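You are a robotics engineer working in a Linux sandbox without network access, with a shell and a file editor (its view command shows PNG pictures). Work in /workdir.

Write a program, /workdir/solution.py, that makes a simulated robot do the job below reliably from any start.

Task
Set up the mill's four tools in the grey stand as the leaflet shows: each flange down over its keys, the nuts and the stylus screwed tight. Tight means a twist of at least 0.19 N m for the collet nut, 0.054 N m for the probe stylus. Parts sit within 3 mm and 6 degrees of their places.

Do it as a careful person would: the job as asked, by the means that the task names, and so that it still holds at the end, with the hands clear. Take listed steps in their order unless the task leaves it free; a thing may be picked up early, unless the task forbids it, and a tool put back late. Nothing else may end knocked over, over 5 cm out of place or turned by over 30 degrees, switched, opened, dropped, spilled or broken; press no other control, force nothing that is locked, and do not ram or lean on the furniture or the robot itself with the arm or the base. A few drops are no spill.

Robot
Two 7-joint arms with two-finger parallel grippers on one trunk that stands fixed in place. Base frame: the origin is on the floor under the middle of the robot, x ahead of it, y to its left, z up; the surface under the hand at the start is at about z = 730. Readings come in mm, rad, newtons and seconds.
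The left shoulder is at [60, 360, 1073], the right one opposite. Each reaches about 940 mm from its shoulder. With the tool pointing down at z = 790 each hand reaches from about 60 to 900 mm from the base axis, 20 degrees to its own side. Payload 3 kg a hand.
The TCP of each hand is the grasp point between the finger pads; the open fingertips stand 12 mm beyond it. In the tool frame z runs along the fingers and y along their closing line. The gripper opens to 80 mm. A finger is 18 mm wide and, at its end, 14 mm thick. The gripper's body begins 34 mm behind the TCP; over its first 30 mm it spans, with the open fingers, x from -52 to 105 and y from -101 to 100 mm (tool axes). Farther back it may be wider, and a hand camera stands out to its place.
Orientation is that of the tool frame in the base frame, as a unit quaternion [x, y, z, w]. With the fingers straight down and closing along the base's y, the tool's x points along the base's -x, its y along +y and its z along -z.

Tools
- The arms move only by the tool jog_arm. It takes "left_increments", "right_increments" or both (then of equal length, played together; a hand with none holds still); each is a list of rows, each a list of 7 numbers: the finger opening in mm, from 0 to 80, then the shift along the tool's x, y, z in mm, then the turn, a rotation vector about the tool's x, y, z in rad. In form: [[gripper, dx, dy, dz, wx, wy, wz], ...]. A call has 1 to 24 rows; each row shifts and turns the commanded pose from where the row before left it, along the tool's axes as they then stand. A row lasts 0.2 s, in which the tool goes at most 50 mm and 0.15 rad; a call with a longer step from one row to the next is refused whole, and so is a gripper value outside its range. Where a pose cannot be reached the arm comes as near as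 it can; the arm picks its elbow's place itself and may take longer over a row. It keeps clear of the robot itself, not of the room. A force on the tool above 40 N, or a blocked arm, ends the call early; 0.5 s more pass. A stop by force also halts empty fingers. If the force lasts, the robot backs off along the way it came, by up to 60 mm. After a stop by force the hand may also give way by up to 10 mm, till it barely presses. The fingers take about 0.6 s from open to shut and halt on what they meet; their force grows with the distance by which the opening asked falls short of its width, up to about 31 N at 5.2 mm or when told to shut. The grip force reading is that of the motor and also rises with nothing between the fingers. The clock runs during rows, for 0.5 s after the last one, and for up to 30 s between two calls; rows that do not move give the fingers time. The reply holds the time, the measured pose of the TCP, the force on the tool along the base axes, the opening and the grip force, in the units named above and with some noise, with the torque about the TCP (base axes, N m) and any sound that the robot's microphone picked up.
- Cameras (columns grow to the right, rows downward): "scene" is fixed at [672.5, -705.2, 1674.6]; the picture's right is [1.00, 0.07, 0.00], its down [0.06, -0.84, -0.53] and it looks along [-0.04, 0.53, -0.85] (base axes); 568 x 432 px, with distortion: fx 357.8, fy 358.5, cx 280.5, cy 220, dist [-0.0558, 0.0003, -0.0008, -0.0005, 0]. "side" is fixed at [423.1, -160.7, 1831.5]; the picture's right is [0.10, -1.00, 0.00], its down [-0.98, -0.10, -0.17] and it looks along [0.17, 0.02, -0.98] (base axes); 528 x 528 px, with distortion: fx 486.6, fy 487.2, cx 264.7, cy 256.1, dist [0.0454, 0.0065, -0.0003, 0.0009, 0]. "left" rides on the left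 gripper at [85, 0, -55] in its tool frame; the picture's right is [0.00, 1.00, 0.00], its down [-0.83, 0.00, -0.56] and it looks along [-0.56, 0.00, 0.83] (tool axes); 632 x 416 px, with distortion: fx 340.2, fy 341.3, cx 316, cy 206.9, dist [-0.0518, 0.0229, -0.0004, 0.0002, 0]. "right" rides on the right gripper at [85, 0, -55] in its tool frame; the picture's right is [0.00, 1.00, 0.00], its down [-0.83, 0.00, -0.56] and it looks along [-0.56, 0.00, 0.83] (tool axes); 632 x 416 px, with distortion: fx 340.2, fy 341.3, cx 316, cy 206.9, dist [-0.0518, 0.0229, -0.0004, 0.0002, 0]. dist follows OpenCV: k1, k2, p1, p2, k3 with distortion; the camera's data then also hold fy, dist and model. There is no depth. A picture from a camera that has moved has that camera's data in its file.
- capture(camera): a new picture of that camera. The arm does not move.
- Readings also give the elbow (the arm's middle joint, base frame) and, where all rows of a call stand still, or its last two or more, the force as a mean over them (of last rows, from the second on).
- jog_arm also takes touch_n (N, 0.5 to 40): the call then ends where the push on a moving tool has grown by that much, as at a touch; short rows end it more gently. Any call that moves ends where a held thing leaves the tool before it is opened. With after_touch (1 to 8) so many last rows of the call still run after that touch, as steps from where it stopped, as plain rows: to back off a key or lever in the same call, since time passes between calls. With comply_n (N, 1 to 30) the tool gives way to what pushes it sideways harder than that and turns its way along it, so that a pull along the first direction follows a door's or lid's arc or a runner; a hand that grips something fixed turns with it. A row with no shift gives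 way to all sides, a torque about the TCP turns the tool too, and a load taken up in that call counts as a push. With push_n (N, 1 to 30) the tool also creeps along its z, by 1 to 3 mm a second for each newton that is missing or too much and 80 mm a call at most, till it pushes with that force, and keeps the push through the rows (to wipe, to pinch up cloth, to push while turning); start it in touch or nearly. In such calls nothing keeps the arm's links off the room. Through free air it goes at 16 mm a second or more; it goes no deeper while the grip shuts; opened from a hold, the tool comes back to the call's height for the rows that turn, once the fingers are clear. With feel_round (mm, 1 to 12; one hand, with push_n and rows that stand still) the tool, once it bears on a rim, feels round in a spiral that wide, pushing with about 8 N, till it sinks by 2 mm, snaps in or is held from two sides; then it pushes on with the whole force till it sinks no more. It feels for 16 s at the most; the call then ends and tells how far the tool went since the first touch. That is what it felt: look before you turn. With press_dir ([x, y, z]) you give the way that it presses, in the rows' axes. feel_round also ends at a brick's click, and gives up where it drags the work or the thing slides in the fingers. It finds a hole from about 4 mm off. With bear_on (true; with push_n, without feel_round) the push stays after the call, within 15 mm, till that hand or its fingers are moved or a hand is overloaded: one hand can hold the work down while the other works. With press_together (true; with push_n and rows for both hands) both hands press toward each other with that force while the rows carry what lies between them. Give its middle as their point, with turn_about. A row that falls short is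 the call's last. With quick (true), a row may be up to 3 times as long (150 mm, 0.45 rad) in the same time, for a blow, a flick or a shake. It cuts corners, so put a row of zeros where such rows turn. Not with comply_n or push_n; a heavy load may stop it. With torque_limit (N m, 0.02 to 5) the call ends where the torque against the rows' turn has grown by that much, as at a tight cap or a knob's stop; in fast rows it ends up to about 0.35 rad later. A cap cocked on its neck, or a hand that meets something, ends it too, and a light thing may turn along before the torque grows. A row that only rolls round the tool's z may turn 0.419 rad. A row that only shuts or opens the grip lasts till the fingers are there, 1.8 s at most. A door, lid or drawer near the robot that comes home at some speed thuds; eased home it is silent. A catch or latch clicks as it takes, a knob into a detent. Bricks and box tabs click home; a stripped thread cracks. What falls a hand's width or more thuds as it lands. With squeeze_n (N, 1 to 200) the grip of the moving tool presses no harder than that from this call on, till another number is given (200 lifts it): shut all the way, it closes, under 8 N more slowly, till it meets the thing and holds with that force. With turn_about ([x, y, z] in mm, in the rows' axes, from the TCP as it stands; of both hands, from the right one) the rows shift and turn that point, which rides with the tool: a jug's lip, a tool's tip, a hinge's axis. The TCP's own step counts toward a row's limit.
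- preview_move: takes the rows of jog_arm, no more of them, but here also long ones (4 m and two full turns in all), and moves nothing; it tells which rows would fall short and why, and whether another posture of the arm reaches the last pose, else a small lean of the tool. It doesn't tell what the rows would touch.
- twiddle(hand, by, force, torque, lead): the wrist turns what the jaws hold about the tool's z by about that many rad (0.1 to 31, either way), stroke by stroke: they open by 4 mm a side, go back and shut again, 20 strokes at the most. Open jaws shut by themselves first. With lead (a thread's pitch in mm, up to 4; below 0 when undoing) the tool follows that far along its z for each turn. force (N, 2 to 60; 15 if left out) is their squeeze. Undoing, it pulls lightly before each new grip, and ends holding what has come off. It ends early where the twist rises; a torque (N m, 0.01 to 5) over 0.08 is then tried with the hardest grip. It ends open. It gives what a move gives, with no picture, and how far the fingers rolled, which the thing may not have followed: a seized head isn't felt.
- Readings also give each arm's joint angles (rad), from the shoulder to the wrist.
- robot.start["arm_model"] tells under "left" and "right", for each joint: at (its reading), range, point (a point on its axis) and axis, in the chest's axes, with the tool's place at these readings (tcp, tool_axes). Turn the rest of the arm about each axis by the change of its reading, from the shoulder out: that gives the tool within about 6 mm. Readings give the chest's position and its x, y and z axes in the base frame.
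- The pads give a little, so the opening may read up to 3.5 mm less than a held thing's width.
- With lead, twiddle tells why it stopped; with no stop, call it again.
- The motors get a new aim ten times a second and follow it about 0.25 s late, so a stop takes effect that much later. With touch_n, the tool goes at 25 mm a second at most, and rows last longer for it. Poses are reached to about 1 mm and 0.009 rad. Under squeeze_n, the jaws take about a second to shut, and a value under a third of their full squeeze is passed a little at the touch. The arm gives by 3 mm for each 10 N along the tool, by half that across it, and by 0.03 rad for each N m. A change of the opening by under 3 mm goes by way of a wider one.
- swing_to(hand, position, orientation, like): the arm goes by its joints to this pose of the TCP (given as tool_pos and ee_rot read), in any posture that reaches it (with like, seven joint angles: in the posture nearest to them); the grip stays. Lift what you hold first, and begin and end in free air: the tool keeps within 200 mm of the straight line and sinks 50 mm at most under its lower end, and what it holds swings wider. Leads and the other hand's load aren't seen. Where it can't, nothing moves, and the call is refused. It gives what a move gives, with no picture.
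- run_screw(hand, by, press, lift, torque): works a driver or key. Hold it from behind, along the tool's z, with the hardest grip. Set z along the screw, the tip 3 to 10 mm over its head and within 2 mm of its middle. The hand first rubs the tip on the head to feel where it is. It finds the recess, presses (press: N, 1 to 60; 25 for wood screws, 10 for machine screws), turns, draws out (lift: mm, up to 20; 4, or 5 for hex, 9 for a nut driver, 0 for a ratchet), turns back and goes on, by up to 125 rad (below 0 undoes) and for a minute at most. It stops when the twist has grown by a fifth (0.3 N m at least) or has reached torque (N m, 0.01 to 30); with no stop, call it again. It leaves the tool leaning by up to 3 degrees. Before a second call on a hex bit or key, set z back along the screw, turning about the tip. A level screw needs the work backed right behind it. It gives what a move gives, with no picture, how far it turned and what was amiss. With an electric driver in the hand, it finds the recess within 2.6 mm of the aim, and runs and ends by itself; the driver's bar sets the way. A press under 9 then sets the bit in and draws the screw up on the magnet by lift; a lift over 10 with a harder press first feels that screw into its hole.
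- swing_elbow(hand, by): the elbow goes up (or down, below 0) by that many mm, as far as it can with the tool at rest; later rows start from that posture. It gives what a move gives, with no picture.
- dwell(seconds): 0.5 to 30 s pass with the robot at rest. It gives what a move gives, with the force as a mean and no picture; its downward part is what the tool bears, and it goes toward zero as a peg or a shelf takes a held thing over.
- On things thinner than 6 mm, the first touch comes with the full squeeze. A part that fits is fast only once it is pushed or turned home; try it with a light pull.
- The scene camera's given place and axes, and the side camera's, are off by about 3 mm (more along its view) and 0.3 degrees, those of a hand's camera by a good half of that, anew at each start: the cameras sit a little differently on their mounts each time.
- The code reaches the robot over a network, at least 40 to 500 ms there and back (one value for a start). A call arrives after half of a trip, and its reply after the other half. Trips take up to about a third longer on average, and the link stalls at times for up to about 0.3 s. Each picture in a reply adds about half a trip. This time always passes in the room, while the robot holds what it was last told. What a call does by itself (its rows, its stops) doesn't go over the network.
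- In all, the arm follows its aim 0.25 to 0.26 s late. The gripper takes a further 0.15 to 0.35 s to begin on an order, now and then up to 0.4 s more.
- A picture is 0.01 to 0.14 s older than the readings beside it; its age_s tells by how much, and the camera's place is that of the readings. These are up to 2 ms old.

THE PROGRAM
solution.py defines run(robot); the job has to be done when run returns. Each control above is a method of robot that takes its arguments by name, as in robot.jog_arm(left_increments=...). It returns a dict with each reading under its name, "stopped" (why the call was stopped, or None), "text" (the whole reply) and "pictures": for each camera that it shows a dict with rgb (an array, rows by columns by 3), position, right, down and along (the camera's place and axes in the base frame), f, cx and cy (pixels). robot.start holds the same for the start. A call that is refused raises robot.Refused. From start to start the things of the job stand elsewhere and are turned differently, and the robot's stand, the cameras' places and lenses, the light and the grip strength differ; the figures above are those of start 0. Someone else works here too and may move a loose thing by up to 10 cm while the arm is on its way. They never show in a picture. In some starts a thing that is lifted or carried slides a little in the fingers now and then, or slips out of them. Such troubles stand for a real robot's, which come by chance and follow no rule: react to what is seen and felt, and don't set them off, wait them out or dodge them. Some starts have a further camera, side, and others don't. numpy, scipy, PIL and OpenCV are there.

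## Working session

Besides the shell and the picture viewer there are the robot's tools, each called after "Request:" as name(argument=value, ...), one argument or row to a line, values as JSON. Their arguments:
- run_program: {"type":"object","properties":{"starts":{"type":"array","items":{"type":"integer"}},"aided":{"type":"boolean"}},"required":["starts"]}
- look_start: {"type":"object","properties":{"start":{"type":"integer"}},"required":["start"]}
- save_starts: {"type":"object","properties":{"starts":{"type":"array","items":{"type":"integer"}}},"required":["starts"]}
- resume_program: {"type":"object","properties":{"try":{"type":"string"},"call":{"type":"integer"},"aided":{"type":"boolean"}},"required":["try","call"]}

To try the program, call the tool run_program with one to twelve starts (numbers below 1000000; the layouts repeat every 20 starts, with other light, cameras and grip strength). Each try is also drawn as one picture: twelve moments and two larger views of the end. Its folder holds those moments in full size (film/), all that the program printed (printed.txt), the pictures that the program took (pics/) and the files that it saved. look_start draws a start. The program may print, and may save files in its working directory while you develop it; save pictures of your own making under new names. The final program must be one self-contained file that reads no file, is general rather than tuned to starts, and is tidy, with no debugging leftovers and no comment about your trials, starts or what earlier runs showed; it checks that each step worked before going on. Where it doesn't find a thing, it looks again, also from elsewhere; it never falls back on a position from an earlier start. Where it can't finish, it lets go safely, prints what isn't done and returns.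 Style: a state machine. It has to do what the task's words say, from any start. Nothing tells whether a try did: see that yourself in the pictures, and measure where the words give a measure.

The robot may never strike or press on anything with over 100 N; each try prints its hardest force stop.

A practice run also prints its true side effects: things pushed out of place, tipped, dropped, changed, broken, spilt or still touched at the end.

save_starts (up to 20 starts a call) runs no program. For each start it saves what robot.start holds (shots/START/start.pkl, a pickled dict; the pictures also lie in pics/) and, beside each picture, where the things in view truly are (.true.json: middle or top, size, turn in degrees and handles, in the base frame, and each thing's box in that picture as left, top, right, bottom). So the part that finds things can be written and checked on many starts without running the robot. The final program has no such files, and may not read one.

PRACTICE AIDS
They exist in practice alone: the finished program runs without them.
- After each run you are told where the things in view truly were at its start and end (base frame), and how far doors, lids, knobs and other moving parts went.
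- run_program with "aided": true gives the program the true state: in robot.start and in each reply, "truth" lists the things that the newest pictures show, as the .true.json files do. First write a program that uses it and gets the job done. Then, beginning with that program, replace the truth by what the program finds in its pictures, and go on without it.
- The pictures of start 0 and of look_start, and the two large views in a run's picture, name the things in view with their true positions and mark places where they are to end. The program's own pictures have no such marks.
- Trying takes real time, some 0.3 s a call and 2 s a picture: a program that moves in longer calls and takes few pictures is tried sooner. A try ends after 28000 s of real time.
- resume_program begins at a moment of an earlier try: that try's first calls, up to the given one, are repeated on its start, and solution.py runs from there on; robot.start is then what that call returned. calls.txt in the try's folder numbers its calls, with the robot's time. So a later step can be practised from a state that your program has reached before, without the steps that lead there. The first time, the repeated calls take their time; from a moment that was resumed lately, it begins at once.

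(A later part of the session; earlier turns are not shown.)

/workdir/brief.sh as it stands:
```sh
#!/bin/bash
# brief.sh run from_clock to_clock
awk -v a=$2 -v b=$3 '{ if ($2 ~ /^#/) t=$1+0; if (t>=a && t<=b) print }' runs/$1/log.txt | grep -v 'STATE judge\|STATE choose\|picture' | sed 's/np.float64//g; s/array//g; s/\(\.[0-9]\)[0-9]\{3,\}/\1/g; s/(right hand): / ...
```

```bash
cd /workdir && ls runs | tail -20 && ls runs/031_start45 && ./brief.sh 031_start45 1280 2000 230 | head -220
```

```text
026_start81
026_start82
026_start83
026_start84
026_start85
027_start84
028_start40
028_start41
028_start42
028_start43
029_start86
029_start87
030_start40
030_start41
030_start42
030_start43
031_start42
031_start44
031_start45
031_start46
calls.pkl
calls.txt
film
film.png
log.json
log.txt
pics
printed.txt
snaps.pkl
solution.py
1308.2 #550 STATE locate ('nut', 0) att 0
 SEEN judge 0.64 centre [ 611.7 -448.5 766. ] foot z 753.8 tilt 0.0 bearing 0 slot None TRUE [611.0, -448.0, 766.0] yaw -90.0 tilt 0 z [754.0, 779.0]
1313.0 #554 STATE grasp ('nut', 0) att 1
 GRIP Pose(place=([ 611.7, -448.5, 778.8]), yaw=(40.0), pitch=(0.0), roll=(0.0)) op 59 merit -0.1 hold Hold(foot=([ 0., 0., 25.]), axis=([ 0., 0., -1.]), slot=None) Landing(yaw=(41.7), last_yaw=(-78.2), short=(0.0)) 
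1322.2 #560 STATE lift ('nut', 0) att 1
1323.2 #561 STATE carry ('nut', 0) att 1
1333.4 #564 STATE insert ('nut', 0) att 1
 1341.1 #570 4 {'touch_n': 4} [670.2 -66.5 901.6] yaw 42 p -0 F [1.2, 0.2, -3.1] Tz 0.06 op 40.9 j7 0.035 ['stopped in row 4 TOUCH
 1344.7 #571 15 {'push_n': 2.5} [670.2 -66.9 901.1] yaw -78 p 0 F [1.9, 3.3, 1.6] Tz 0.0 op 40.9 j7 1.943 
 entered True [669.6 -66.5 824. ] height 53.4
1344.7 #571 STATE screw ('nut', 0) att 1
 STROKES (Hold(foot=([ 0., 0., 25.]), axis=([ 0., 0., -1.]), slot=None), ([669.6, -66.5, 877. ]), Landing(yaw=(213.7), last_yaw=(-78.2), short=(4.9)))
 1368.3 #581 18 {'torque_limit': 0.19} [670. -66.4 900.7] yaw -78 p -0 F [-0.6, 3.6, 0.4] Tz 0.05 op 41.6 j7 1.909 
 1381.0 #586 18 {'torque_limit': 0.19} [669.9 -67.2 899.8] yaw -79 p 0 F [2.8, 0.2, -0.1] Tz 0.01 op 41.8 j7 1.93 
 1394.2 #591 18 {'torque_limit': 0.19} [670. -66.3 900.9] yaw -79 p 0 F [-0.7, 0.2, -0.2] Tz -0.03 op 40.4 j7 1.918 
 1408.5 #596 18 {'torque_limit': 0.19} [670. -67.1 900.4] yaw -79 p -0 F [-0.3, -0.5, -0.2] Tz -0.03 op 41.4 j7 1.911 
 1420.0 #601 18 {'torque_limit': 0.19} [669.9 -66.3 901.3] yaw 71 p -0 F [-0.3, -0.1, 1.2] Tz 0.05 op 40.9 j7 -0.482 ['stopped in row 11 the torque grew by the amount asked; the commanded pose is now the measured on']
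 1425.1 #606 0 {'seconds': 0.5} [669.8 -66.2 901.6] yaw 59 p 0 F [-0.5, 1.1, -4.2] Tz 0.21 op 40.4 j7 -0.291 
 1426.2 #607 0 {'seconds': 0.5} [669.8 -66.2 901.6] yaw 59 p 0 F [-0.5, -0.3, -3.5] Tz 0.19 op 40.4 j7 -0.291 
 1428.0 #609 0 {'seconds': 0.5} [669.8 -66.2 901.6] yaw 56 p 0 F [-0.7, -0.6, -3.6] Tz 0.29 op 40.4 j7 -0.246 
 1429.1 #610 0 {'seconds': 0.5} [669.8 -66.1 901.6] yaw 56 p 0 F [0.3, 0.0, -4.4] Tz 0.29 op 40.4 j7 -0.246 
 1431.0 #612 0 {'seconds': 0.5} [669.9 -66.1 901.6] yaw 53 p 0 F [-2.7, -1.7, -4.2] Tz 0.31 op 40.4 j7 -0.204 
 1432.0 #613 0 {'seconds': 0.5} [669.9 -66.1 901.6] yaw 53 p 0 F [-1.9, -1.6, -3.1] Tz 0.29 op 40.4 j7 -0.204 
1435.7 #615 STATE locate ('nut', 0) att 1
 SEEN judge 0.48 centre [669.7 -66.3 885.3] foot z 873.0 tilt 0.0 bearing 0 slot None TRUE [670.0, -66.0, 885.0] yaw -81.0 tilt 0 z [872.0, 897.0]
1440.2 #619 STATE locate ('nut', 1) att 0
 SEEN judge 0.59 centre [ 612.8 -515. 766. ] foot z 753.8 tilt 0.0 bearing 0 slot None TRUE [613.0, -515.0, 766.0] yaw -87.0 tilt 0 z [754.0, 779.0]
1446.9 #623 STATE grasp ('nut', 1) att 1
 GRIP Pose(place=([ 612.8, -515. , 778.8]), yaw=(40.0), pitch=(0.0), roll=(0.0)) op 59 merit -0.1 hold Hold(foot=([ 0., 0., 25.]), axis=([ 0., 0., -1.]), slot=None) Landing(yaw=(35.1), last_yaw=(-84.8), short=(0.0)) 
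1454.5 #629 STATE lift ('nut', 1) att 1
1455.5 #630 STATE carry ('nut', 1) att 1
1465.6 #633 STATE insert ('nut', 1) att 1
 1469.5 #636 11 {'touch_n': 5} [ 670.5 -147.9 933.8] yaw 35 p -0 F [0.8, 0.4, -0.4] Tz 0.04 op 41.3 j7 -0.094 ['stopped in row 8 TOUCH
 1471.3 #638 11 {'touch_n': 4} [ 670.4 -147. 933.4] yaw 35 p -0 F [-0.8, 0.0, -2.5] Tz -0.02 op 40.4 j7 -0.093 ['stopped in row 2 TOUCH
 HELD [ 0.1 -0. 24.5] pitch 0.0 foot [ 670.2 -147.1 908.9] centre [ 670.3 -147. 921.2] TRUE [669.0, -148.0, 922.0] yaw -98.0 tilt 18 z [901.0, 943.0]
 entered False [ 669.6 -148.2 824. ] height 84.9
 1474.3 #642 12 {'touch_n': 4} [ 672.6 -147.3 933.9] yaw 35 p -0 F [0.0, 0.5, 0.5] Tz 0.0 op 40.4 j7 -0.096 ['stopped in row 3 TOUCH
 entered False [ 670.8 -148.2 824. ] height 85.4
 1477.1 #645 12 {'touch_n': 4} [ 671.6 -147.2 934.2] yaw 35 p -0 F [0.3, 0.3, 0.7] Tz 0.01 op 40.4 j7 -0.096 ['stopped in row 3 TOUCH
 entered False [ 670.2 -147.1 824. ] height 85.7
 1479.9 #648 12 {'touch_n': 4} [ 670.5 -147.4 933.9] yaw 35 p -0 F [0.4, 0.5, -1.8] Tz 0.03 op 40.4 j7 -0.096 ['stopped in row 3 TOUCH
 entered False [ 669. -147.1 824. ] height 85.4
 1482.8 #651 12 {'touch_n': 4} [ 670.4 -147.1 930.8] yaw 35 p -0 F [-0.8, 0.3, -0.4] Tz -0.04 op 40.4 j7 -0.094 ['stopped in row 4 TOUCH
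 entered False [ 668.4 -148.2 824. ] height 82.3
 1485.4 #654 11 {'touch_n': 4} [ 670.9 -148.5 934.7] yaw 35 p -0 F [0.3, 0.4, 0.1] Tz 0.02 op 40.4 j7 -0.099 ['stopped in row 2 TOUCH
 entered False [ 669. -149.2 824. ] height 86.2
 1488.2 #657 12 {'touch_n': 4} [ 672.6 -148.1 934.6] yaw 35 p -0 F [-0.1, -0.1, -0.9] Tz -0.03 op 40.4 j7 -0.099 ['stopped in row 3 TOUCH
 entered False [ 670.2 -149.2 824. ] height 86.1
 1490.9 #660 12 {'touch_n': 4} [ 674.5 -146.8 934.5] yaw 35 p -0 F [-0.6, 0.3, -0.9] Tz 0.01 op 40.4 j7 -0.099 ['stopped in row 3 TOUCH
 entered False [ 672. -148.2 824. ] height 86.0
 1493.7 #663 12 {'touch_n': 4} [ 673.8 -145.5 934. ] yaw 35 p -0 F [0.4, 0.3, -0.5] Tz -0.02 op 40.4 j7 -0.098 ['stopped in row 3 TOUCH
 entered False [ 671.5 -146.8 824. ] height 85.5
 1496.5 #666 12 {'touch_n': 4} [ 672.7 -144.5 933.9] yaw 35 p -0 F [0.7, 0.1, -0.9] Tz 0.02 op 40.4 j7 -0.096 ['stopped in row 4 TOUCH
 entered False [ 670.3 -145.9 824. ] height 85.4
 1499.3 #669 12 {'touch_n': 4} [ 670.2 -145.6 934.2] yaw 35 p -0 F [0.1, 0.2, -0.7] Tz 0.02 op 40.4 j7 -0.098 ['stopped in row 3 TOUCH
 entered False [ 668.9 -145.9 824. ] height 85.7
 1502.6 #672 12 {'touch_n': 4} [ 668.5 -146.5 924.5] yaw 35 p -0 F [-2.7, 0.3, -2.0] Tz 0.03 op 40.4 j7 -0.094 ['stopped in row 6 TOUCH
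 entered False [ 667.7 -146.8 824. ] height 76.0
 1506.0 #675 9 {'touch_n': 4} [ 669.1 -146.9 914.4] yaw 35 p 0 F [-0.8, -0.1, 0.9] Tz 0.0 op 40.4 j7 -0.091 ['stopped in row 6 TOUCH
 entered False [ 667.2 -148.2 824. ] height 65.9
 1508.8 #678 6 {'touch_n': 4} [ 669.6 -148.9 913.7] yaw 35 p 0 F [0.4, 1.0, -1.0] Tz 0.0 op 40.4 j7 -0.094 ['stopped in row 3 TOUCH
 entered False [ 667.7 -149.6 824. ] height 65.2
 1511.6 #681 6 {'touch_n': 4} [ 670.4 -150. 914. ] yaw 35 p 0 F [-0.6, 0.4, 0.4] Tz 0.0 op 40.4 j7 -0.096 ['stopped in row 3 TOUCH
 entered False [ 668.9 -150.5 824. ] height 65.5
 1514.4 #684 6 {'touch_n': 4} [ 670.8 -149.4 913.6] yaw 35 p 0 F [0.0, -0.1, 0.2] Tz -0.01 op 40.4 j7 -0.096 ['stopped in row 3 TOUCH
 entered False [ 670.3 -150.5 824. ] height 65.1
 1517.5 #687 6 {'touch_n': 4} [ 673.3 -148.6 912.5] yaw 35 p 0 F [-0.7, 0.3, -0.1] Tz -0.01 op 40.4 j7 -0.096 ['stopped in row 4 TOUCH
 entered False [ 671.5 -149.6 824. ] height 64.0
 1520.3 #690 6 {'touch_n': 4} [ 674.8 -147.4 911.7] yaw 35 p 0 F [0.3, 0.5, -0.2] Tz 0.03 op 40.4 j7 -0.096 ['stopped in row 3 TOUCH
 entered False [ 673.2 -148.2 824. ] height 63.2
 1523.2 #693 6 {'touch_n': 4} [ 675.2 -146.2 911.5] yaw 35 p 0 F [1.3, -0.8, -0.3] Tz -0.02 op 40.4 j7 -0.094 ['stopped in row 4 TOUCH
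 entered False [ 672.8 -146.6 824. ] height 63.0
 1526.2 #696 6 {'touch_n': 4} [ 674.1 -145.2 907.2] yaw 35 p 0 F [-0.1, 1.2, 1.0] Tz -0.03 op 40.4 j7 -0.091 ['stopped in row 4 TOUCH
 1529.8 #697 15 {'push_n': 2.5} [ 671.8 -146.6 907.3] yaw -85 p 0 F [-3.2, -4.2, 2.1] Tz 0.04 op 40.4 j7 1.852 
 entered False [ 671.8 -145.4 824. ] height 57.9
 1537.5 #702 5 {'touch_n': 4} [ 671.7 -142. 905.9] yaw 35 p 0 F [0.8, 1.0, -0.3] Tz 0.04 op 40.4 j7 -0.099 ['stopped in row 4 TOUCH
 1541.2 #703 15 {'push_n': 2.5} [ 671.1 -145.1 906.5] yaw -85 p 0 F [-2.4, -5.8, 2.1] Tz -0.01 op 40.4 j7 1.836 
 entered False [ 670.4 -144.7 824. ] height 59.7
 1548.7 #708 5 {'touch_n': 4} [ 670.1 -142.6 908.1] yaw 35 p 0 F [-0.8, 0.6, -0.4] Tz 0.0 op 40.4 j7 -0.12 ['stopped in row 4 TOUCH
 1552.2 #709 15 {'push_n': 2.5} [ 669.3 -145.2 906.5] yaw -85 p 0 F [-0.3, -5.5, 2.9] Tz 0.04 op 40.4 j7 1.82 
 entered False [ 668.8 -144.7 824. ] height 58.2
 1559.5 #714 5 {'touch_n': 4} [ 668.6 -143.7 909.9] yaw 35 p 0 F [-0.2, 0.1, 0.1] Tz 0.0 op 40.4 j7 -0.147 ['stopped in row 3 TOUCH
 entered False [ 667.4 -145.4 824. ] height 61.4
 1562.2 #717 5 {'touch_n': 4} [ 667.4 -144.7 910. ] yaw 35 p 0 F [0.8, 0.8, -0.1] Tz 0.0 op 40.4 j7 -0.148 ['stopped in row 3 TOUCH
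 entered False [ 666.4 -146.6 824. ] height 61.5
 1565.0 #720 5 {'touch_n': 4} [ 666.6 -145.8 909.9] yaw 35 p 0 F [0.3, 0.2, -0.3] Tz 0.0 op 40.4 j7 -0.15 ['stopped in row 3 TOUCH
 entered False [ 666. -148.2 824. ] height 61.4
 1567.7 #723 5 {'touch_n': 4} [ 668. -147.5 909.8] yaw 35 p 0 F [0.8, 0.1, 1.1] Tz 0.0 op 40.4 j7 -0.154 ['stopped in row 3 TOUCH
 entered False [ 666.4 -149.7 824. ] height 61.3
 1570.5 #726 5 {'touch_n': 4} [ 668.6 -148.3 909.7] yaw 35 p 0 F [1.4, -0.1, -0.3] Tz 0.03 op 40.4 j7 -0.155 ['stopped in row 3 TOUCH
 entered False [ 667.4 -151. 824. ] height 61.2
 1573.3 #729 5 {'touch_n': 4} [ 669.9 -149. 909.5] yaw 35 p 0 F [0.6, 0.4, -0.4] Tz 0.01 op 40.4 j7 -0.157 ['stopped in row 3 TOUCH
 entered False [ 668.8 -151.7 824. ] height 61.0
 1576.2 #732 5 {'touch_n': 4} [ 671.3 -148.8 909.4] yaw 35 p 0 F [1.0, 0.8, 0.1] Tz -0.01 op 40.4 j7 -0.157 ['stopped in row 4 TOUCH
 entered False [ 670.4 -151.7 824. ] height 60.9
 1579.0 #735 5 {'touch_n': 4} [ 673. -148.8 908.8] yaw 35 p 0 F [0.6, 0.0, -0.5] Tz -0.01 op 40.4 j7 -0.159 ['stopped in row 3 TOUCH
 entered False [ 671.8 -151. 824. ] height 60.3
 1581.9 #738 5 {'touch_n': 4} [ 674. -147.4 908.1] yaw 35 p 0 F [-0.7, -0.1, -0.2] Tz 0.03 op 40.4 j7 -0.157 ['stopped in row 4 TOUCH
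 1585.5 #739 15 {'push_n': 2.5} [ 671.5 -148.9 905.3] yaw -85 p -0 F [-8.2, -2.2, 2.2] Tz 0.02 op 40.4 j7 1.794 
 1586.5 #740 2 {'touch_n': 4} [ 671.6 -148.8 905.2] yaw -85 p 0 F [-5.5, -2.0, 1.4] Tz 0.01 op 40.3 j7 1.796 ['stopped in row 2 TOUCH
 entered True [ 672.8 -149.7 824. ] height 56.7
1586.5 #740 STATE screw ('nut', 1) att 1
 STROKES (Hold(foot=([ 0., 0., 25.]), axis=([ 0., 0., -1.]), slot=None), ([ 669.6, -148.2, 874.1]), Landing(yaw=(159.1), last_yaw=(23.1), short=(2.0)))
 1605.8 #750 8 {'torque_limit': 0.19} [ 669.7 -148.7 898.5] yaw 23 p 0 F [2.8, -1.8, 0.2] Tz 0.05 op 40.5 j7 -0.016 
 1614.5 #755 8 {'torque_limit': 0.19} [ 669.9 -148.5 898.9] yaw 23 p -0 F [-0.2, -1.5, -0.3] Tz 0.0 op 41.8 j7 -0.009 
 1623.0 #760 8 {'torque_limit': 0.19} [ 669.7 -148.9 898.3] yaw 23 p 0 F [-0.1, -0.7, -1.0] Tz -0.02 op 40.6 j7 -0.012 
 1632.3 #765 8 {'torque_limit': 0.19} [ 670.4 -148.4 898.2] yaw 23 p -0 F [-1.3, 0.1, 0.1] Tz 0.12 op 41.7 j7 -0.01 
 1640.9 #770 8 {'torque_limit': 0.19} [ 669.8 -148.3 898.8] yaw 22 p 0 F [1.8, -2.5, -0.4] Tz 0.0 op 40.5 j7 -0.002 
 1649.8 #775 8 {'torque_limit': 0.19} [ 670.4 -148.9 898.3] yaw 23 p 0 F [-0.6, -0.5, 0.2] Tz 0.03 op 41.6 j7 -0.016 
 1660.2 #780 8 {'torque_limit': 0.19} [ 670.2 -148.4 898.2] yaw 23 p -0 F [-0.1, 0.5, -2.2] Tz 0.06 op 40.5 j7 -0.01 
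 1669.8 #785 8 {'torque_limit': 0.19} [ 669.6 -147.5 898.6] yaw 22 p -0 F [0.5, -2.3, 0.0] Tz -0.02 op 41.6 j7 -0.003 
 1678.8 #790 8 {'torque_limit': 0.19} [ 670.2 -148. 899.5] yaw 22 p 0 F [-0.1, -0.4, 0.3] Tz 0.02 op 40.6 j7 -0.003 
 1687.2 #795 8 {'torque_limit': 0.19} [ 669.1 -148.5 898.8] yaw 22 p 0 F [3.7, -1.1, -0.5] Tz 0.0 op 41.9 j7 -0.002 
 1695.3 #800 8 {'torque_limit': 0.19} [ 669.9 -147.4 900.1] yaw 75 p 0 F [-0.3, -0.6, 1.2] Tz -0.01 op 40.6 j7 -0.859 ['stopped in row 7 the torque grew by the amount asked; the commanded pose is now the measured one']
 1697.2 #802 0 {'seconds': 0.5} [ 670. -148.1 900.1] yaw 73 p 0 F [1.9, 1.4, 2.7] Tz 0.29 op 40.6 j7 -0.819 
 1698.3 #803 0 {'seconds': 0.5} [ 670. -148.1 900.1] yaw 73 p 0 F [1.5, 2.0, 2.0] Tz 0.24 op 40.6 j7 -0.819 
 1700.1 #805 0 {'seconds': 0.5} [ 669.9 -148.2 900.1] yaw 70 p 0 F [1.2, 1.2, 2.9] Tz 0.3 op 40.5 j7 -0.773 
 1701.2 #806 0 {'seconds': 0.5} [ 669.9 -148.2 900.1] yaw 70 p 0 F [0.4, 0.7, 2.7] Tz 0.28 op 40.5 j7 -0.773 
1703.7 #808 STATE locate ('nut', 1) att 1
 SEEN search 0.00 centre [ 669.6 -148.2 884.2] foot z 872.0 tilt 0.0 bearing 0 slot None TRUE [665.0, -147.0, 887.0] yaw 148.0 tilt 4 z [873.0, 902.0]
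1708.1 #812 STATE search ('nut', 1) att 1.5
 cpu search 12.0
 LEADS None [(0.27, ([ 770.6, -263.2, 747.8]), 157), (0.31, ([ 669.6, -148.2, 890.2]), 0), (0.23, ([ 744.1, -109.7, 761. ]), 163), (0.23, ([ 735.9, -155.7, 762. ]), 158), (0.21, ([ 631.9, -172.6, 831.5]), 22)]
 cpu search 12.0
1727.2 #826 STATE follow_lead ('nut', 1) att 4.5
1727.2 #826 STATE locate ('nut', 1) att 4.5
 SEEN follow_lead 0.00 centre [ 770.6 -263.2 747.8] foot z 759.1 tilt 157.3 bearing 180 slot None TRUE [665.0, -147.0, 887.0] yaw 148.0 tilt 4 z [873.0, 902.0]
1744.8 #830 STATE follow_lead ('nut', 1) att 5.0
1744.8 #830 STATE locate ('nut', 1) att 5.0
 SEEN judge 0.33 centre [ 665.2 -147.2 888.2] foot z 875.9 tilt 0.0 bearing 0 slot None TRUE [665.0, -147.0, 887.0] yaw 148.0 tilt 4 z [873.0, 902.0]
1751.0 #834 STATE grasp ('nut', 1) att 6.0
 GRIP Pose(place=([ 665.2, -147.2, 900.9]), yaw=(20.0), pitch=(0.0), roll=(0.0)) op 59 merit -0.0 hold Hold(foot=([ 0., 0., 25.]), axis=([ 0., 0., -1.]), slot=None) Landing(yaw=(35.1), last_yaw=(-84.8), short=(0.0)) 
1762.1 #840 STATE lift ('nut', 1) att 6.0
1764.7 #841 STATE carry ('nut', 1) att 6.0
1766.1 #842 STATE insert ('nut', 1) att 6.0
 1773.5 #848 4 {'touch_n': 4} [ 670.6 -148.1 906. ] yaw 35 p -0 F [-1.4, 1.3, -12.2] Tz 0.03 op 41.1 j7 -0.093 ['stopped in row 3 TOUCH
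 1777.0 #849 15 {'push_n': 2.5} [ 670.7 -149.3 905.3] yaw -85 p 0 F [-0.5, -0.9, -9.3] Tz 0.05 op 40.4 j7 1.843 
 entered False [ 669.6 -148.2 824. ] height 58.3
 1784.7 #854 5 {'touch_n': 4} [ 671. -147.7 905.4] yaw 35 p 0 F [0.1, 0.0, -12.1] Tz -0.01 op 40.4 j7 -0.103 ['stopped in row 4 TOUCH
 1788.3 #855 15 {'push_n': 2.5} [ 670.7 -147.7 906.6] yaw -85 p 0 F [-1.0, -1.7, -9.0] Tz 0.0 op 40.4 j7 1.836 
 entered False [ 670.8 -148.2 824. ] height 58.5
 1795.9 #860 5 {'touch_n': 4} [ 670.7 -146.6 906.4] yaw 35 p 0 F [0.6, 0.1, -11.3] Tz 0.0 op 40.4 j7 -0.127 ['stopped in row 4 TOUCH
 1798.9 #861 15 {'push_n': 2.5} [ 670.9 -145. 915.6] yaw -52 p -0 F [0.5, -2.2, 0.4] Tz 0.03 op 11.4 j7 1.281 ['stopped in row 13 the held thing left the tool; the commanded pose is now the measured one']
 entered False [ 670.2 -147.1 824. ] height 66.5
 1806.1 #867 5 {'touch_n': 4} [ 670.3 -146.1 919.9] yaw 35 p 0 F [1.7, -0.1, -0.5] Tz 0.03 op 11.4 j7 -0.133 ['stopped in row 3 TOUCH
 entered False [ 669. -147.1 824. ] height 71.0
 1808.8 #870 8 {'touch_n': 4} [ 668.9 -147.4 925.4] yaw 35 p 1 F [0.7, -0.7, -1.6] Tz -0.01 op 11.4 j7 -0.138 ['stopped in row 2 TOUCH
 entered False [ 668.4 -148.2 824. ] height 76.5
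 1812.2 #873 10 {'touch_n': 4} [ 669.3 -148.6 918.4] yaw 35 p 0 F [-0.8, 0.7, -1.3] Tz -0.02 op 11.4 j7 -0.145 ['stopped in row 6 TOUCH
 entered False [ 669. -149.2 824. ] height 69.5
 1815.2 #876 8 {'touch_n': 4} [ 670.3 -149. 918.6] yaw 35 p 0 F [-0.1, 0.9, 0.5] Tz -0.02 op 11.4 j7 -0.145 ['stopped in row 4 TOUCH
 entered False [ 670.2 -149.2 824. ] height 69.7
 1818.2 #879 8 {'touch_n': 4} [ 671.6 -148.1 919.1] yaw 35 p 0 F [0.7, 0.1, -0.8] Tz -0.01 op 11.4 j7 -0.145 ['stopped in row 4 TOUCH
 entered False [ 672. -148.2 824. ] height 70.2
 1821.2 #882 8 {'touch_n': 4} [ 671.3 -146.4 918.7] yaw 35 p 0 F [0.2, -0.5, -1.2] Tz -0.01 op 11.4 j7 -0.141 ['stopped in row 4 TOUCH
 entered False [ 671.5 -146.8 824. ] height 69.8
 1824.3 #885 8 {'touch_n': 4} [ 670.5 -145.8 918.7] yaw 35 p 0 F [0.8, 0.5, -0.9] Tz -0.01 op 11.4 j7 -0.136 ['stopped in row 5 TOUCH
 entered False [ 670.3 -145.9 824. ] height 69.8
 1827.4 #888 8 {'touch_n': 4} [ 669.1 -145.3 918.5] yaw 35 p 0 F [0.3, -0.6, -1.5] Tz 0.02 op 11.4 j7 -0.134 ['stopped in row 5 TOUCH
 entered False [ 668.9 -145.9 824. ] height 69.6
 1830.5 #891 8 {'touch_n': 4} [ 668.5 -146. 919.3] yaw 35 p 1 F [2.9, 0.5, -0.9] Tz 0.02 op 11.4 j7 -0.134 ['stopped in row 5 TOUCH
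 entered False [ 667.7 -146.8 824. ] height 70.4
 1833.1 #894 8 {'touch_n': 4} [ 667.1 -147.5 925.7] yaw 35 p 1 F [0.8, 1.3, -1.0] Tz -0.01 op 11.4 j7 -0.143 ['stopped in row 2 TOUCH
 entered False [ 667.2 -148.2 824. ] height 76.8
 1836.3 #897 10 {'touch_n': 4} [ 668.5 -148.5 915.4] yaw 35 p -0 F [-0.2, -0.3, 0.2] Tz 0.0 op 11.4 j7 -0.141 ['stopped in row 5 TOUCH
 entered False [ 667.7 -149.6 824. ] height 66.5
 1839.1 #900 7 {'touch_n': 4} [ 669.5 -149.7 915.3] yaw 35 p -0 F [0.5, 0.8, 0.8] Tz 0.01 op 11.4 j7 -0.145 ['stopped in row 3 TOUCH
 entered False [ 668.9 -150.5 824. ] height 66.4
 1841.9 #903 7 {'touch_n': 4} [ 670.5 -149.8 915.5] yaw 35 p -0 F [-0.8, 0.6, -0.5] Tz 0.02 op 11.4 j7 -0.147 ['stopped in row 3 TOUCH
 entered False [ 670.3 -150.5 824. ] height 66.6
 1844.7 #906 7 {'touch_n': 4} [ 671. -148.8 915.7] yaw 35 p -0 F [-0.1, -0.5, 0.1] Tz 0.01 op 11.4 j7 -0.145 ['stopped in row 3 TOUCH
 entered False [ 671.5 -149.6 824. ] height 66.8
 1847.4 #909 7 {'touch_n': 4} [ 672.4 -147.8 915.5] yaw 35 p -0 F [-0.1, 0.8, -1.1] Tz 0.0 op 11.4 j7 -0.145 ['stopped in row 3 TOUCH
 entered False [ 673.2 -148.2 824. ] height 66.6
 1850.3 #912 7 {'touch_n': 4} [ 673. -145.9 915.5] yaw 35 p -0 F [-0.1, 0.7, -0.6] Tz -0.02 op 11.5 j7 -0.141 ['stopped in row 3 TOUCH
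 entered False [ 672.8 -146.6 824. ] height 66.6
 1853.4 #915 7 {'touch_n': 4} [ 671.8 -144.9 915.5] yaw 35 p 0 F [0.8, -0.6, 0.2] Tz -0.02 op 11.4 j7 -0.14 ['stopped in row 3 TOUCH
 entered False [ 671.8 -145.4 824. ] height 66.6
 1856.3 #918 7 {'touch_n': 4} [ 670.6 -144.7 915.4] yaw 35 p 0 F [0.1, -0.6, -0.2] Tz -0.01 op 11.4 j7 -0.136 ['stopped in row 4 TOUCH
 entered False [ 670.4 -144.7 824. ] height 66.5
 1859.1 #921 7 {'touch_n': 4} [ 669.9 -144.9 915.5] yaw 35 p 0 F [2.8, -1.5, 0.6] Tz -0.03 op 11.4 j7 -0.138 ['stopped in row 4 TOUCH
 entered False [ 668.8 -144.7 824. ] height 66.6
 1861.9 #924 7 {'touch_n': 4} [ 668.2 -145.2 918.3] yaw 35 p 1 F [3.5, 0.6, -0.5] Tz 0.0 op 11.4 j7 -0.136 ['stopped in row 3 TOUCH
 entered False [ 667.4 -145.4 824. ] height 69.4
 1864.9 #927 7 {'touch_n': 4} [ 666.8 -146.3 918.3] yaw 35 p 0 F [0.9, -1.0, -1.9] Tz -0.04 op 11.4 j7 -0.14 ['stopped in row 3 TOUCH
 entered False [ 666.4 -146.6 824. ] height 69.4
 1867.8 #930 7 {'touch_n': 4} [ 666.5 -148.1 915.1] yaw 35 p 0 F [1.1, -0.1, 0.3] Tz 0.01 op 11.4 j7 -0.143 ['stopped in row 4 TOUCH
 entered False [ 666. -148.2 824. ] height 66.2
 1870.7 #933 7 {'touch_n': 4} [ 666.6 -149.5 915.2] yaw 35 p 0 F [0.6, 0.0, 0.0] Tz 0.02 op 11.4 j7 -0.147 ['stopped in row 4 TOUCH
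 entered False [ 666.4 -149.7 824. ] height 66.3
 1873.7 #936 7 {'touch_n': 4} [ 667.6 -149.7 915.3] yaw 35 p 0 F [-0.7, -0.3, 1.8] Tz 0.02 op 11.4 j7 -0.148 ['stopped in row 4 TOUCH
 entered False [ 667.4 -151. 824. ] height 66.4
 1876.5 #939 7 {'touch_n': 4} [ 668.2 -150.9 915.5] yaw 35 p 0 F [-0.3, 0.8, 0.4] Tz -0.04 op 11.4 j7 -0.152 ['stopped in row 3 TOUCH
 entered False [ 668.8 -151.7 824. ] height 66.6
 1879.1 #942 7 {'touch_n': 4} [ 669.5 -151.2 918.7] yaw 35 p -0 F [-4.2, 1.1, -0.9] Tz -0.02 op 11.4 j7 -0.159 ['stopped in row 2 TOUCH
 entered False [ 670.4 -151.7 824. ] height 69.8
 1882.1 #945 8 {'touch_n': 4} [ 671.4 -150.5 915.7] yaw 35 p -0 F [-0.5, 0.7, 1.0] Tz 0.02 op 11.4 j7 -0.157 ['stopped in row 4 TOUCH
 entered False [ 671.8 -151. 824. ] height 66.8
 1884.9 #948 7 {'touch_n': 4} [ 672.4 -149. 915.4] yaw 35 p -0 F [0.7, 0.5, 0.6] Tz 0.04 op 11.4 j7 -0.155 ['stopped in row 3 TOUCH
 entered False [ 672.8 -149.7 824. ] height 66.5
 TROUBLE Trouble('it does not go in')
1885.7 #949 STATE recover ('nut', 1) att 6.0
1885.7 #949 STATE set_down ('nut', 1) att 7.0
 1888.9 #951 12 {'touch_n': 4} [ 664.5 -147.6 950.3] yaw 20 p 0 F [-0.7, 0.9, 0.8] Tz -0.03 op 11.4 j7 0.091 ['stopped in row 4 TOUCH
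1891.2 #953 STATE locate ('nut', 1) att 7.0
 SEEN judge 0.38 centre [ 667.8 -148.7 887.4] foot z 875.1 tilt 3.0 bearing -162 slot None TRUE [668.0, -149.0, 887.0] yaw 145.0 tilt 2 z [874.0, 901.0]
1895.4 #957 STATE screw ('nut', 1) att 8.0
 STROKES (Hold(foot=([ 0., 0., 25.]), axis=([ 0., 0., -1.]), slot=None), ([ 669.6, -148.2, 874.1]), Landing(yaw=(159.1), last_yaw=(23.1), short=(2.0)))
 1908.4 #964 13 {'touch_n': 6} [ 669.5 -148.3 933.1] yaw -201 p 0 F [0.1, -0.3, -0.3] Tz 0.02 op 52.5 j7 -2.197 ['stopped in row 5 TOUCH
 TROUBLE Trouble('the fingers met something')
1908.4 #964 STATE recover ('nut', 1) att 8.0
 1917.1 #969 0 {'hand': 'right', 'position': [500, -300, 1100], 'orientation': [0, 1, 0, 0], 'like': [0.1, -0.3, 0.1, 2.45, 0.03, 1.0, 0.2]} [ 500.3 -299.8 1099.6] yaw 0 p -0 F [-0.4, 0.4, -0.3] Tz 0.03 op 79.4 j7 0.129 
1917.1 #969 STATE locate ('nut', 1) att 9.0
 SEEN judge 0.47 centre [ 667.5 -148.7 887.2] foot z 875.0 tilt 0.0 bearing 0 slot None TRUE [667.0, -149.0, 887.0] yaw 145.0 tilt 2 z [874.0, 901.0]
1921.9 #973 STATE screw ('nut', 1) att 10.0
 STROKES (Hold(foot=([ 0., 0., 25.]), axis=([ 0., 0., -1.]), slot=None), ([ 669.6, -148.2, 874.1]), Landing(yaw=(159.1), last_yaw=(23.1), short=(2.0)))
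 1939.8 #983 8 {'torque_limit': 0.19} [ 670. -147.9 899.6] yaw -209 p -0 F [1.7, -0.1, -0.1] Tz -0.1 op 41.7 j7 -2.1 ['stopped in row 2 the torque grew by the amount asked; the commanded pose is now the measured one']
 1941.7 #985 0 {'seconds': 0.5} [ 669.6 -148.2 899.6] yaw -211 p -0 F [1.0, 0.2, 3.0] Tz 0.31 op 41.8 j7 -2.065 
 1942.8 #986 0 {'seconds': 0.5} [ 669.7 -148.1 899.6] yaw -211 p -0 F [-0.1, -0.2, 2.5] Tz 0.3 op 41.8 j7 -2.065 
 1944.6 #988 0 {'seconds': 0.5} [ 670. -148.1 899.5] yaw -214 p -0 F [-0.6, 0.6, 2.4] Tz 0.3 op 41.8 j7 -2.016 
```

```bash
cd /workdir && cat exp/under.py && cat debug.py && cat story.py
```

```text
# ======== practice: put parts under the stand
import random as _random
_done=set();_carry0=Job.carry
@functools.wraps(_carry0)
def _carry(s):
    key=(s.part.kind.name,s.part.pocket)
    if key in _done or s.part.kind in HOLDERS or s.hold.pitch: return _carry0(s)
    _done.add(key)
    if _random.random()>0.55: return _carry0(s)
    arm=s.arm;y=_random.uniform(-290,-90);spot=np.array([565,y,730.])
    pose=s.hold.pose(spot,0.0);s.travel(s.hold.pose(np.array([520,arm.pose.place[1],745.]),0.0),pose.raised(15));arm.feel([pose.raised(-1)],4)
    s.part.seen_as(Sighting(0,spot,UP,-1));s.let_go(s.grip.opening)
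    arm.grip=0.0;z=750 if s.part.kind not in CUTTERS else 746.5;p=-55 if z==750 else -50
    a=Pose(np.array([515,y+_random.uniform(-3,3),z]),180.0,p);s.travel(a.raised(20));arm.feel([a],5)
    x=_random.uniform(612,645)-s.part.solid.radius-12
    arm.feel([a._replace(place=np.r_[x,a.place[1:]])],8);arm.feel([a.shifted([30,0,5])],8)
    _log('  INJECT',np.array([x,y]));arm.grip=80.0;s.part.foot=None;s.unwind()
    return s.search
Job.carry=_carry
def _MAIN(J):
    _random.seed(int(J.robot.start['right_tool_pos'][0]*10+J.robot.start['left_tool_pos'][1]*1000));J.run()


# ======== debug
import json as _json, pickle as _pickle, time as _time, traceback as _tb
np.set_printoptions(suppress=True, linewidth=220, precision=1)
_LOG=[];_CALLS=[];_PICS=[]
_NAMES={'chuck':'chuck','probe':'touch probe','red collet':'large','green collet':'medium','blue collet':'small','end mill':'end mill','chamfer mill':'chamfer','drill':'drill','nut':'nut','stylus':'stylus'}
def _log(*a):
    _LOG.append(' '.join(str(x) for x in a))
class _Proxy:
    def __init__(s,r): s._r=r;s.start=r.start;s.Refused=r.Refused;s.clock=0;s.truth=[];s.n=0;s.last=r.start
    def __getattr__(s,name):
        f=getattr(s._r,name)
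        def call(**k):
            try: r=f(**k)
            except s._r.Refused as e:
                _log('   REFUSED',name,e);_CALLS.append((name,k,str(e)));raise
            s.n+=1
            c=dict(r);c['pictures']={n:{a:b for a,b in p.items() if a!='rgb'} for n,p in (r.get('pictures') or {}).items()}
            _CALLS.append((name,k,c));s.clock=r.get('clock',s.clock)
            if 'right_tool_pos' in r: s.last=r
            if name=='capture':
                s.truth=r.get('truth') or []
                _PICS.append(dict(name=str(len(_PICS)),tool=list(map(float,s.last['right_tool_pos'])),rot=list(map(float,s.last['right_ee_rot'])),opening=s.last['right_opening'],truth=s.truth))
                _log('   %6.1f #%d picture %d'%(s.clock,s.n,len(_PICS)-1))
            elif name=='preview_move':
                if 'fall short' in r['text']: _log('   preview',r['text'][:200].replace('\n',' | '))
            elif 'left_increments' not in k:
                ex=[l[:110] for l in r['text'].split('\n') if not l.startswith(('clock','left_','right_','chest','left joints','right joints','stops so far','truth'))]
                A=Rotation.from_quat(r['right_ee_rot']).as_matrix().T
                _log('   %6.1f #%d'%(s.clock,s.n),len(k.get('right_increments',[])),{a:b for a,b in k.items() if a not in('right_increments','turn_about','press_dir')} or '',np.array(r['right_tool_pos']),'yaw %.0f p %.0f'%(bearing(A[1])-90,math.degrees(math.atan2(-A[0,2],-A[2,2])))+(' r %.0f'%math.degrees(math.asin(A[1,2])) if abs(A[1,2])>0.03 else ''),'F',r['right_force'],'Tz',r['right_ft_torque'][2],'op',r['right_opening'],'j7',r['right_joint angles'][6],ex or '')
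            return r
        return call
def _wrap(name,after=None):
    f=getattr(Job,name)
    @functools.wraps(f)
    def g(s,*a,**k):
        if not after: _log('%6.1f #%d STATE'%(s.robot.clock,s.robot.n),name,s.part and (s.part.kind.name,s.part.pocket),'att',s.attempts)
        if name in('choose','locate','grasp','search','screw') and not s.arm.holding: _snap(s,name)
        t=_time.process_time()
        try: r=f(s,*a,**k)
        except Exception as e:
            if not after: _log('  TROUBLE',repr(e))
            raise
        if after: after(s,r,*a)
        if _time.process_time()-t>5: _log('  cpu',name,round(_time.process_time()-t,1))
        return r
    setattr(Job,name,g)
_SNAPS=[];_REFS=[]
def _plain(v):
    return (type(v).__name__,[_plain(x) for x in v]) if isinstance(v,tuple) and hasattr(v,'_fields') else ('',v)
def _unplain(v): return globals()[v[0]](*[_unplain(x) for x in v[1]]) if v[0] else v[1]
def _snap(s,name):
    W=s.world
    if len(_REFS)!=len(s.references): _REFS[:]=[(tuple(p),{k:_plain(x) for k,x in vars(v).items() if k not in('camera','cache','heeded')}) for p,v in s.references]
    _SNAPS.append(_pickle.dumps(dict(nrefs=len(s.references),under=s.looked_under,state=name,clock=s.robot.clock,camera=vars(s.camera),holes=W.holes,bench=W.bench,fx=[tuple(f.frame) for f in(W.stand,W.rack,W.tray)],
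        parts=[{k:v for k,v in vars(p).items() if k not in('kind','solid')} for p in W.parts],steps=[LEAFLET.index(x) for x in s.steps],
        part=s.part and W.parts.index(s.part),leads=[tuple(l) for l in s.leads],arm=(_plain(s.arm.aim),s.arm.yaw,s.arm.grip))))
def _restore(s,path,clock,state=None):
    refs,snaps=_pickle.load(open(path+'/snaps.pkl','rb'));snaps=[_pickle.loads(x) for x in snaps]
    d=[x for x in snaps if abs(x['clock']-clock)<0.06 and state in(None,x['state'])][0];W=s.world
    vars(s.camera).update(d['camera']);W.bench=d['bench'];W.holes=d.get('holes',[])
    for f,x in zip((W.stand,W.rack,W.tray),d['fx']): f.frame=Frame(*x)
    for p,x in zip(W.parts,d['parts']): vars(p).update(x)
    s.steps=[LEAFLET[i] for i in d['steps']];s.part=None if d['part'] is None else W.parts[d['part']];s.leads=[Sighting(*l) for l in d['leads']]
    s.arm.aim,s.arm.yaw,s.arm.grip=_unplain(d['arm'][0]),*d['arm'][1:]
    s.looked_under=d.get('under',True)
    for p,x in refs[-d.get('nrefs',0):]:
        v=View.__new__(View);vars(v).update({k:_unplain(y) for k,y in x.items()});v.camera=s.camera;v.cache={};v.heeded=np.ones(v.clear.shape,np.float32);s.references.append((Pose(*p),v))
    return getattr(s,d['state'])
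def _true(s,c):
    T=[x for x in s.robot.truth if _NAMES[s.part.kind.name] in x['name']]
    if not T: return ''
    x=min(T,key=lambda x:np.linalg.norm(np.array(x['centre'])-c));return 'TRUE %s yaw %s tilt %s z %s'%(x['centre'],x['yaw'],x['tilt'],x['foot_top_z'])
def _seen(s,r,*a):
    p=s.part;c=p.at(p.solid.length/2);_log('  SEEN',r,'centre',c,'foot z %.1f tilt %.1f bearing %.0f'%(p.foot[2],tilt(p.axis),bearing(p.axis)),'slot',p.slot,_true(s,c))
def _held(s,r):
    f=to_base(s.arm.frame,s.hold.foot);c=f+s.hold.axis@s.arm.frame.axes*s.part.solid.length/2;_log('  HELD',s.hold.foot,'pitch %.1f'%s.hold.pitch,'foot',f,'centre',c,_true(s,c))
for _n in 'park start_over survey calibrate take_stock look_under choose locate search judge grasp lift carry insert set_down screw straighten follow_lead recover give_up finish'.split():
    if hasattr(Job,_n): _wrap(_n)
_wrap('locate',lambda s,r:_seen(s,'%s %.2f'%(r.__name__,_LAST[0].score if _LAST[0] else 0)));_wrap('check_hold',lambda s,r,*a:_held(s,r))
_LAST=[None];_cl0=World.close_look
def _cl(s,p,v,*a): _LAST[0]=_cl0(s,p,v,*a);return _LAST[0]
World.close_look=_cl
_wrap('plan_grip',lambda s,r:_log('  GRIP',r[0].pose,'op',r[0].opening,'merit %.1f'%r[0].merit,'hold',r[0].hold,r[1],'' if r[1] else r[2]))
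_wrap('lay_here',lambda s,r:_log('  LAID',r))
_wrap('plan_strokes',lambda s,r,*a:_log('  STROKES',r))
_wrap('entered',lambda s,r,c:_log('  entered',r,c,'height %.1f'%s.height()))
_wrap('calibrate',lambda s,r:_log('  CAL bench %.1f'%s.world.bench,[f.frame.place for f in s.world.fixtures],s.camera.mount*[1,1,1,1e3,1e3,1e3],s.camera.offset))
_wrap('take_stock',lambda s,r:_log('  STOCK',[(p.kind.name,p.foot) for p in s.world.parts]))
_wrap('search',lambda s,r:_log('  LEADS',s.part.foot,[(round(l.score,2),l.foot+l.axis*s.part.solid.length/2,round(tilt(l.axis))) for l in s.leads]))
def run(robot):
    P=_Proxy(robot);J=Job(P)
    try: _MAIN(J)
    except Exception: _log(_tb.format_exc());print(_tb.format_exc())
    finally:
        print('clock',P.clock,'calls',P.n,'pictures',len(_PICS))
        open('log.txt','w').write('\n'.join(_LOG)+'\n');_json.dump(_PICS,open('log.json','w'))
        _pickle.dump((_REFS,_SNAPS),open('snaps.pkl','wb'))
        _pickle.dump(({k:v for k,v in robot.start.items() if k!='pictures'},_CALLS),open('calls.pkl','wb'))
def _MAIN(J): J.run()
"""story.py run... : one line per step that had trouble"""
import sys,re,glob
full='-f' in sys.argv
for d in [d for a in sys.argv[1:] if a[0]!='-' for d in sorted(glob.glob('runs/'+a+'*'),key=lambda x:int(x.split('start')[1]))]:
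    try: L=open(d+'/log.txt').read().replace('np.float64','').replace('np.int64','').replace('array','').split('\n')
    except OSError: print(d,'no log');continue
    steps=[];cur=None
    n=lambda s:[round(float(x)) for x in re.findall(r'-?\d+\.?\d*(?:e-?\d+)?',s)]
    for l in L:
        m=re.search(r"^ *([\d.]+) #(\d+) STATE (\w+) (.*) att",l)
        if m:
            t,st,who=m.group(1),m.group(3),m.group(4)
            if st=='choose': cur=dict(who=None,ev=[],bad=False,t=t);steps.append(cur)
            elif cur:
                if st!='finish': cur['who']=who
                if st=='give_up': cur['ev'].append('**GIVE UP**');cur['bad']=True
                if st=='screw': cur['ev'].append('screw')
            continue
        if not cur: 
            if 'TROUBLE' in l: print(d,l)
            continue
        if 'Traceback' in l: cur['ev'].append('**CRASH**');cur['bad']=True
        if 'INJECT' in l: cur['ev'].append('INJ%s'%n(l.split('[')[1]));cur['bad']=True
        elif 'TROUBLE' in l and 'injected' not in l: cur['ev'].append('!!%s@%s'%(l.split('(',1)[1][1:-2][:60],t));cur['bad']=True
        elif 'LEADS' in l: cur['ev'].append('search');cur['bad']=True
        elif 'SEEN' in l:
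            m=re.search(r'SEEN (\w+) ([\d.]+) centre (\[.*?\]) foot z \S+ tilt (\S+) bearing (\S+) slot \S+ ?(?:TRUE (\[.*?\]) yaw (\S+) tilt (\S+))?',l)
            if m.group(1)!='judge': cur['ev'].append('miss'+('(true %s t%s)'%(n(m.group(6)),m.group(8)) if m.group(6) and full else ''));continue
            c=n(m.group(3));e=''
            if m.group(6):
                T=n(m.group(6));err=max(abs(a-b) for a,b in zip(c,T));te=abs(float(m.group(8))-float(m.group(4)))
                if err>4 or te>5: e='(TRUE %s t%s)'%(T,m.group(8))
            else: e='(no truth)'
            cur['ev'].append('%s%s%s'%(str(c).replace(' ',''),' t%.0f b%s'%(float(m.group(4)),m.group(5)) if float(m.group(4))>3 else '',e))
        elif 'GRIP' in l:
            m=re.search(r'yaw=\(?([-\d.e]+)\)?, pitch=\(?([-\d.e]+)\)?, roll=\(?([-\d.e]+)',l);g=[round(float(x)) for x in m.groups()]
            cur['ev'].append('%s(%d,%d%s)'%('G' if 'Landing' in l else 'lay',g[0],g[1],',r%d'%g[2] if g[2] else ''))
        elif 'HELD' in l: cur['ev'].append('held p%s'%re.search(r'pitch (\S+)',l).group(1))
        elif 'entered False' in l:
            if cur['ev'][-1].startswith('rim'): cur['ev'][-1]='rim%d'%(int(cur['ev'][-1][3:])+1)
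            else: cur['ev'].append('rim1')
    print('==',d,'clock',t)
    for s in steps:
        if s['bad'] or len(s['ev'])>6: print(' ',s['t'],s['who'],' '.join(s['ev'][2:] if not full else s['ev']).replace(', ',',')[:2500 if full else 620])
```

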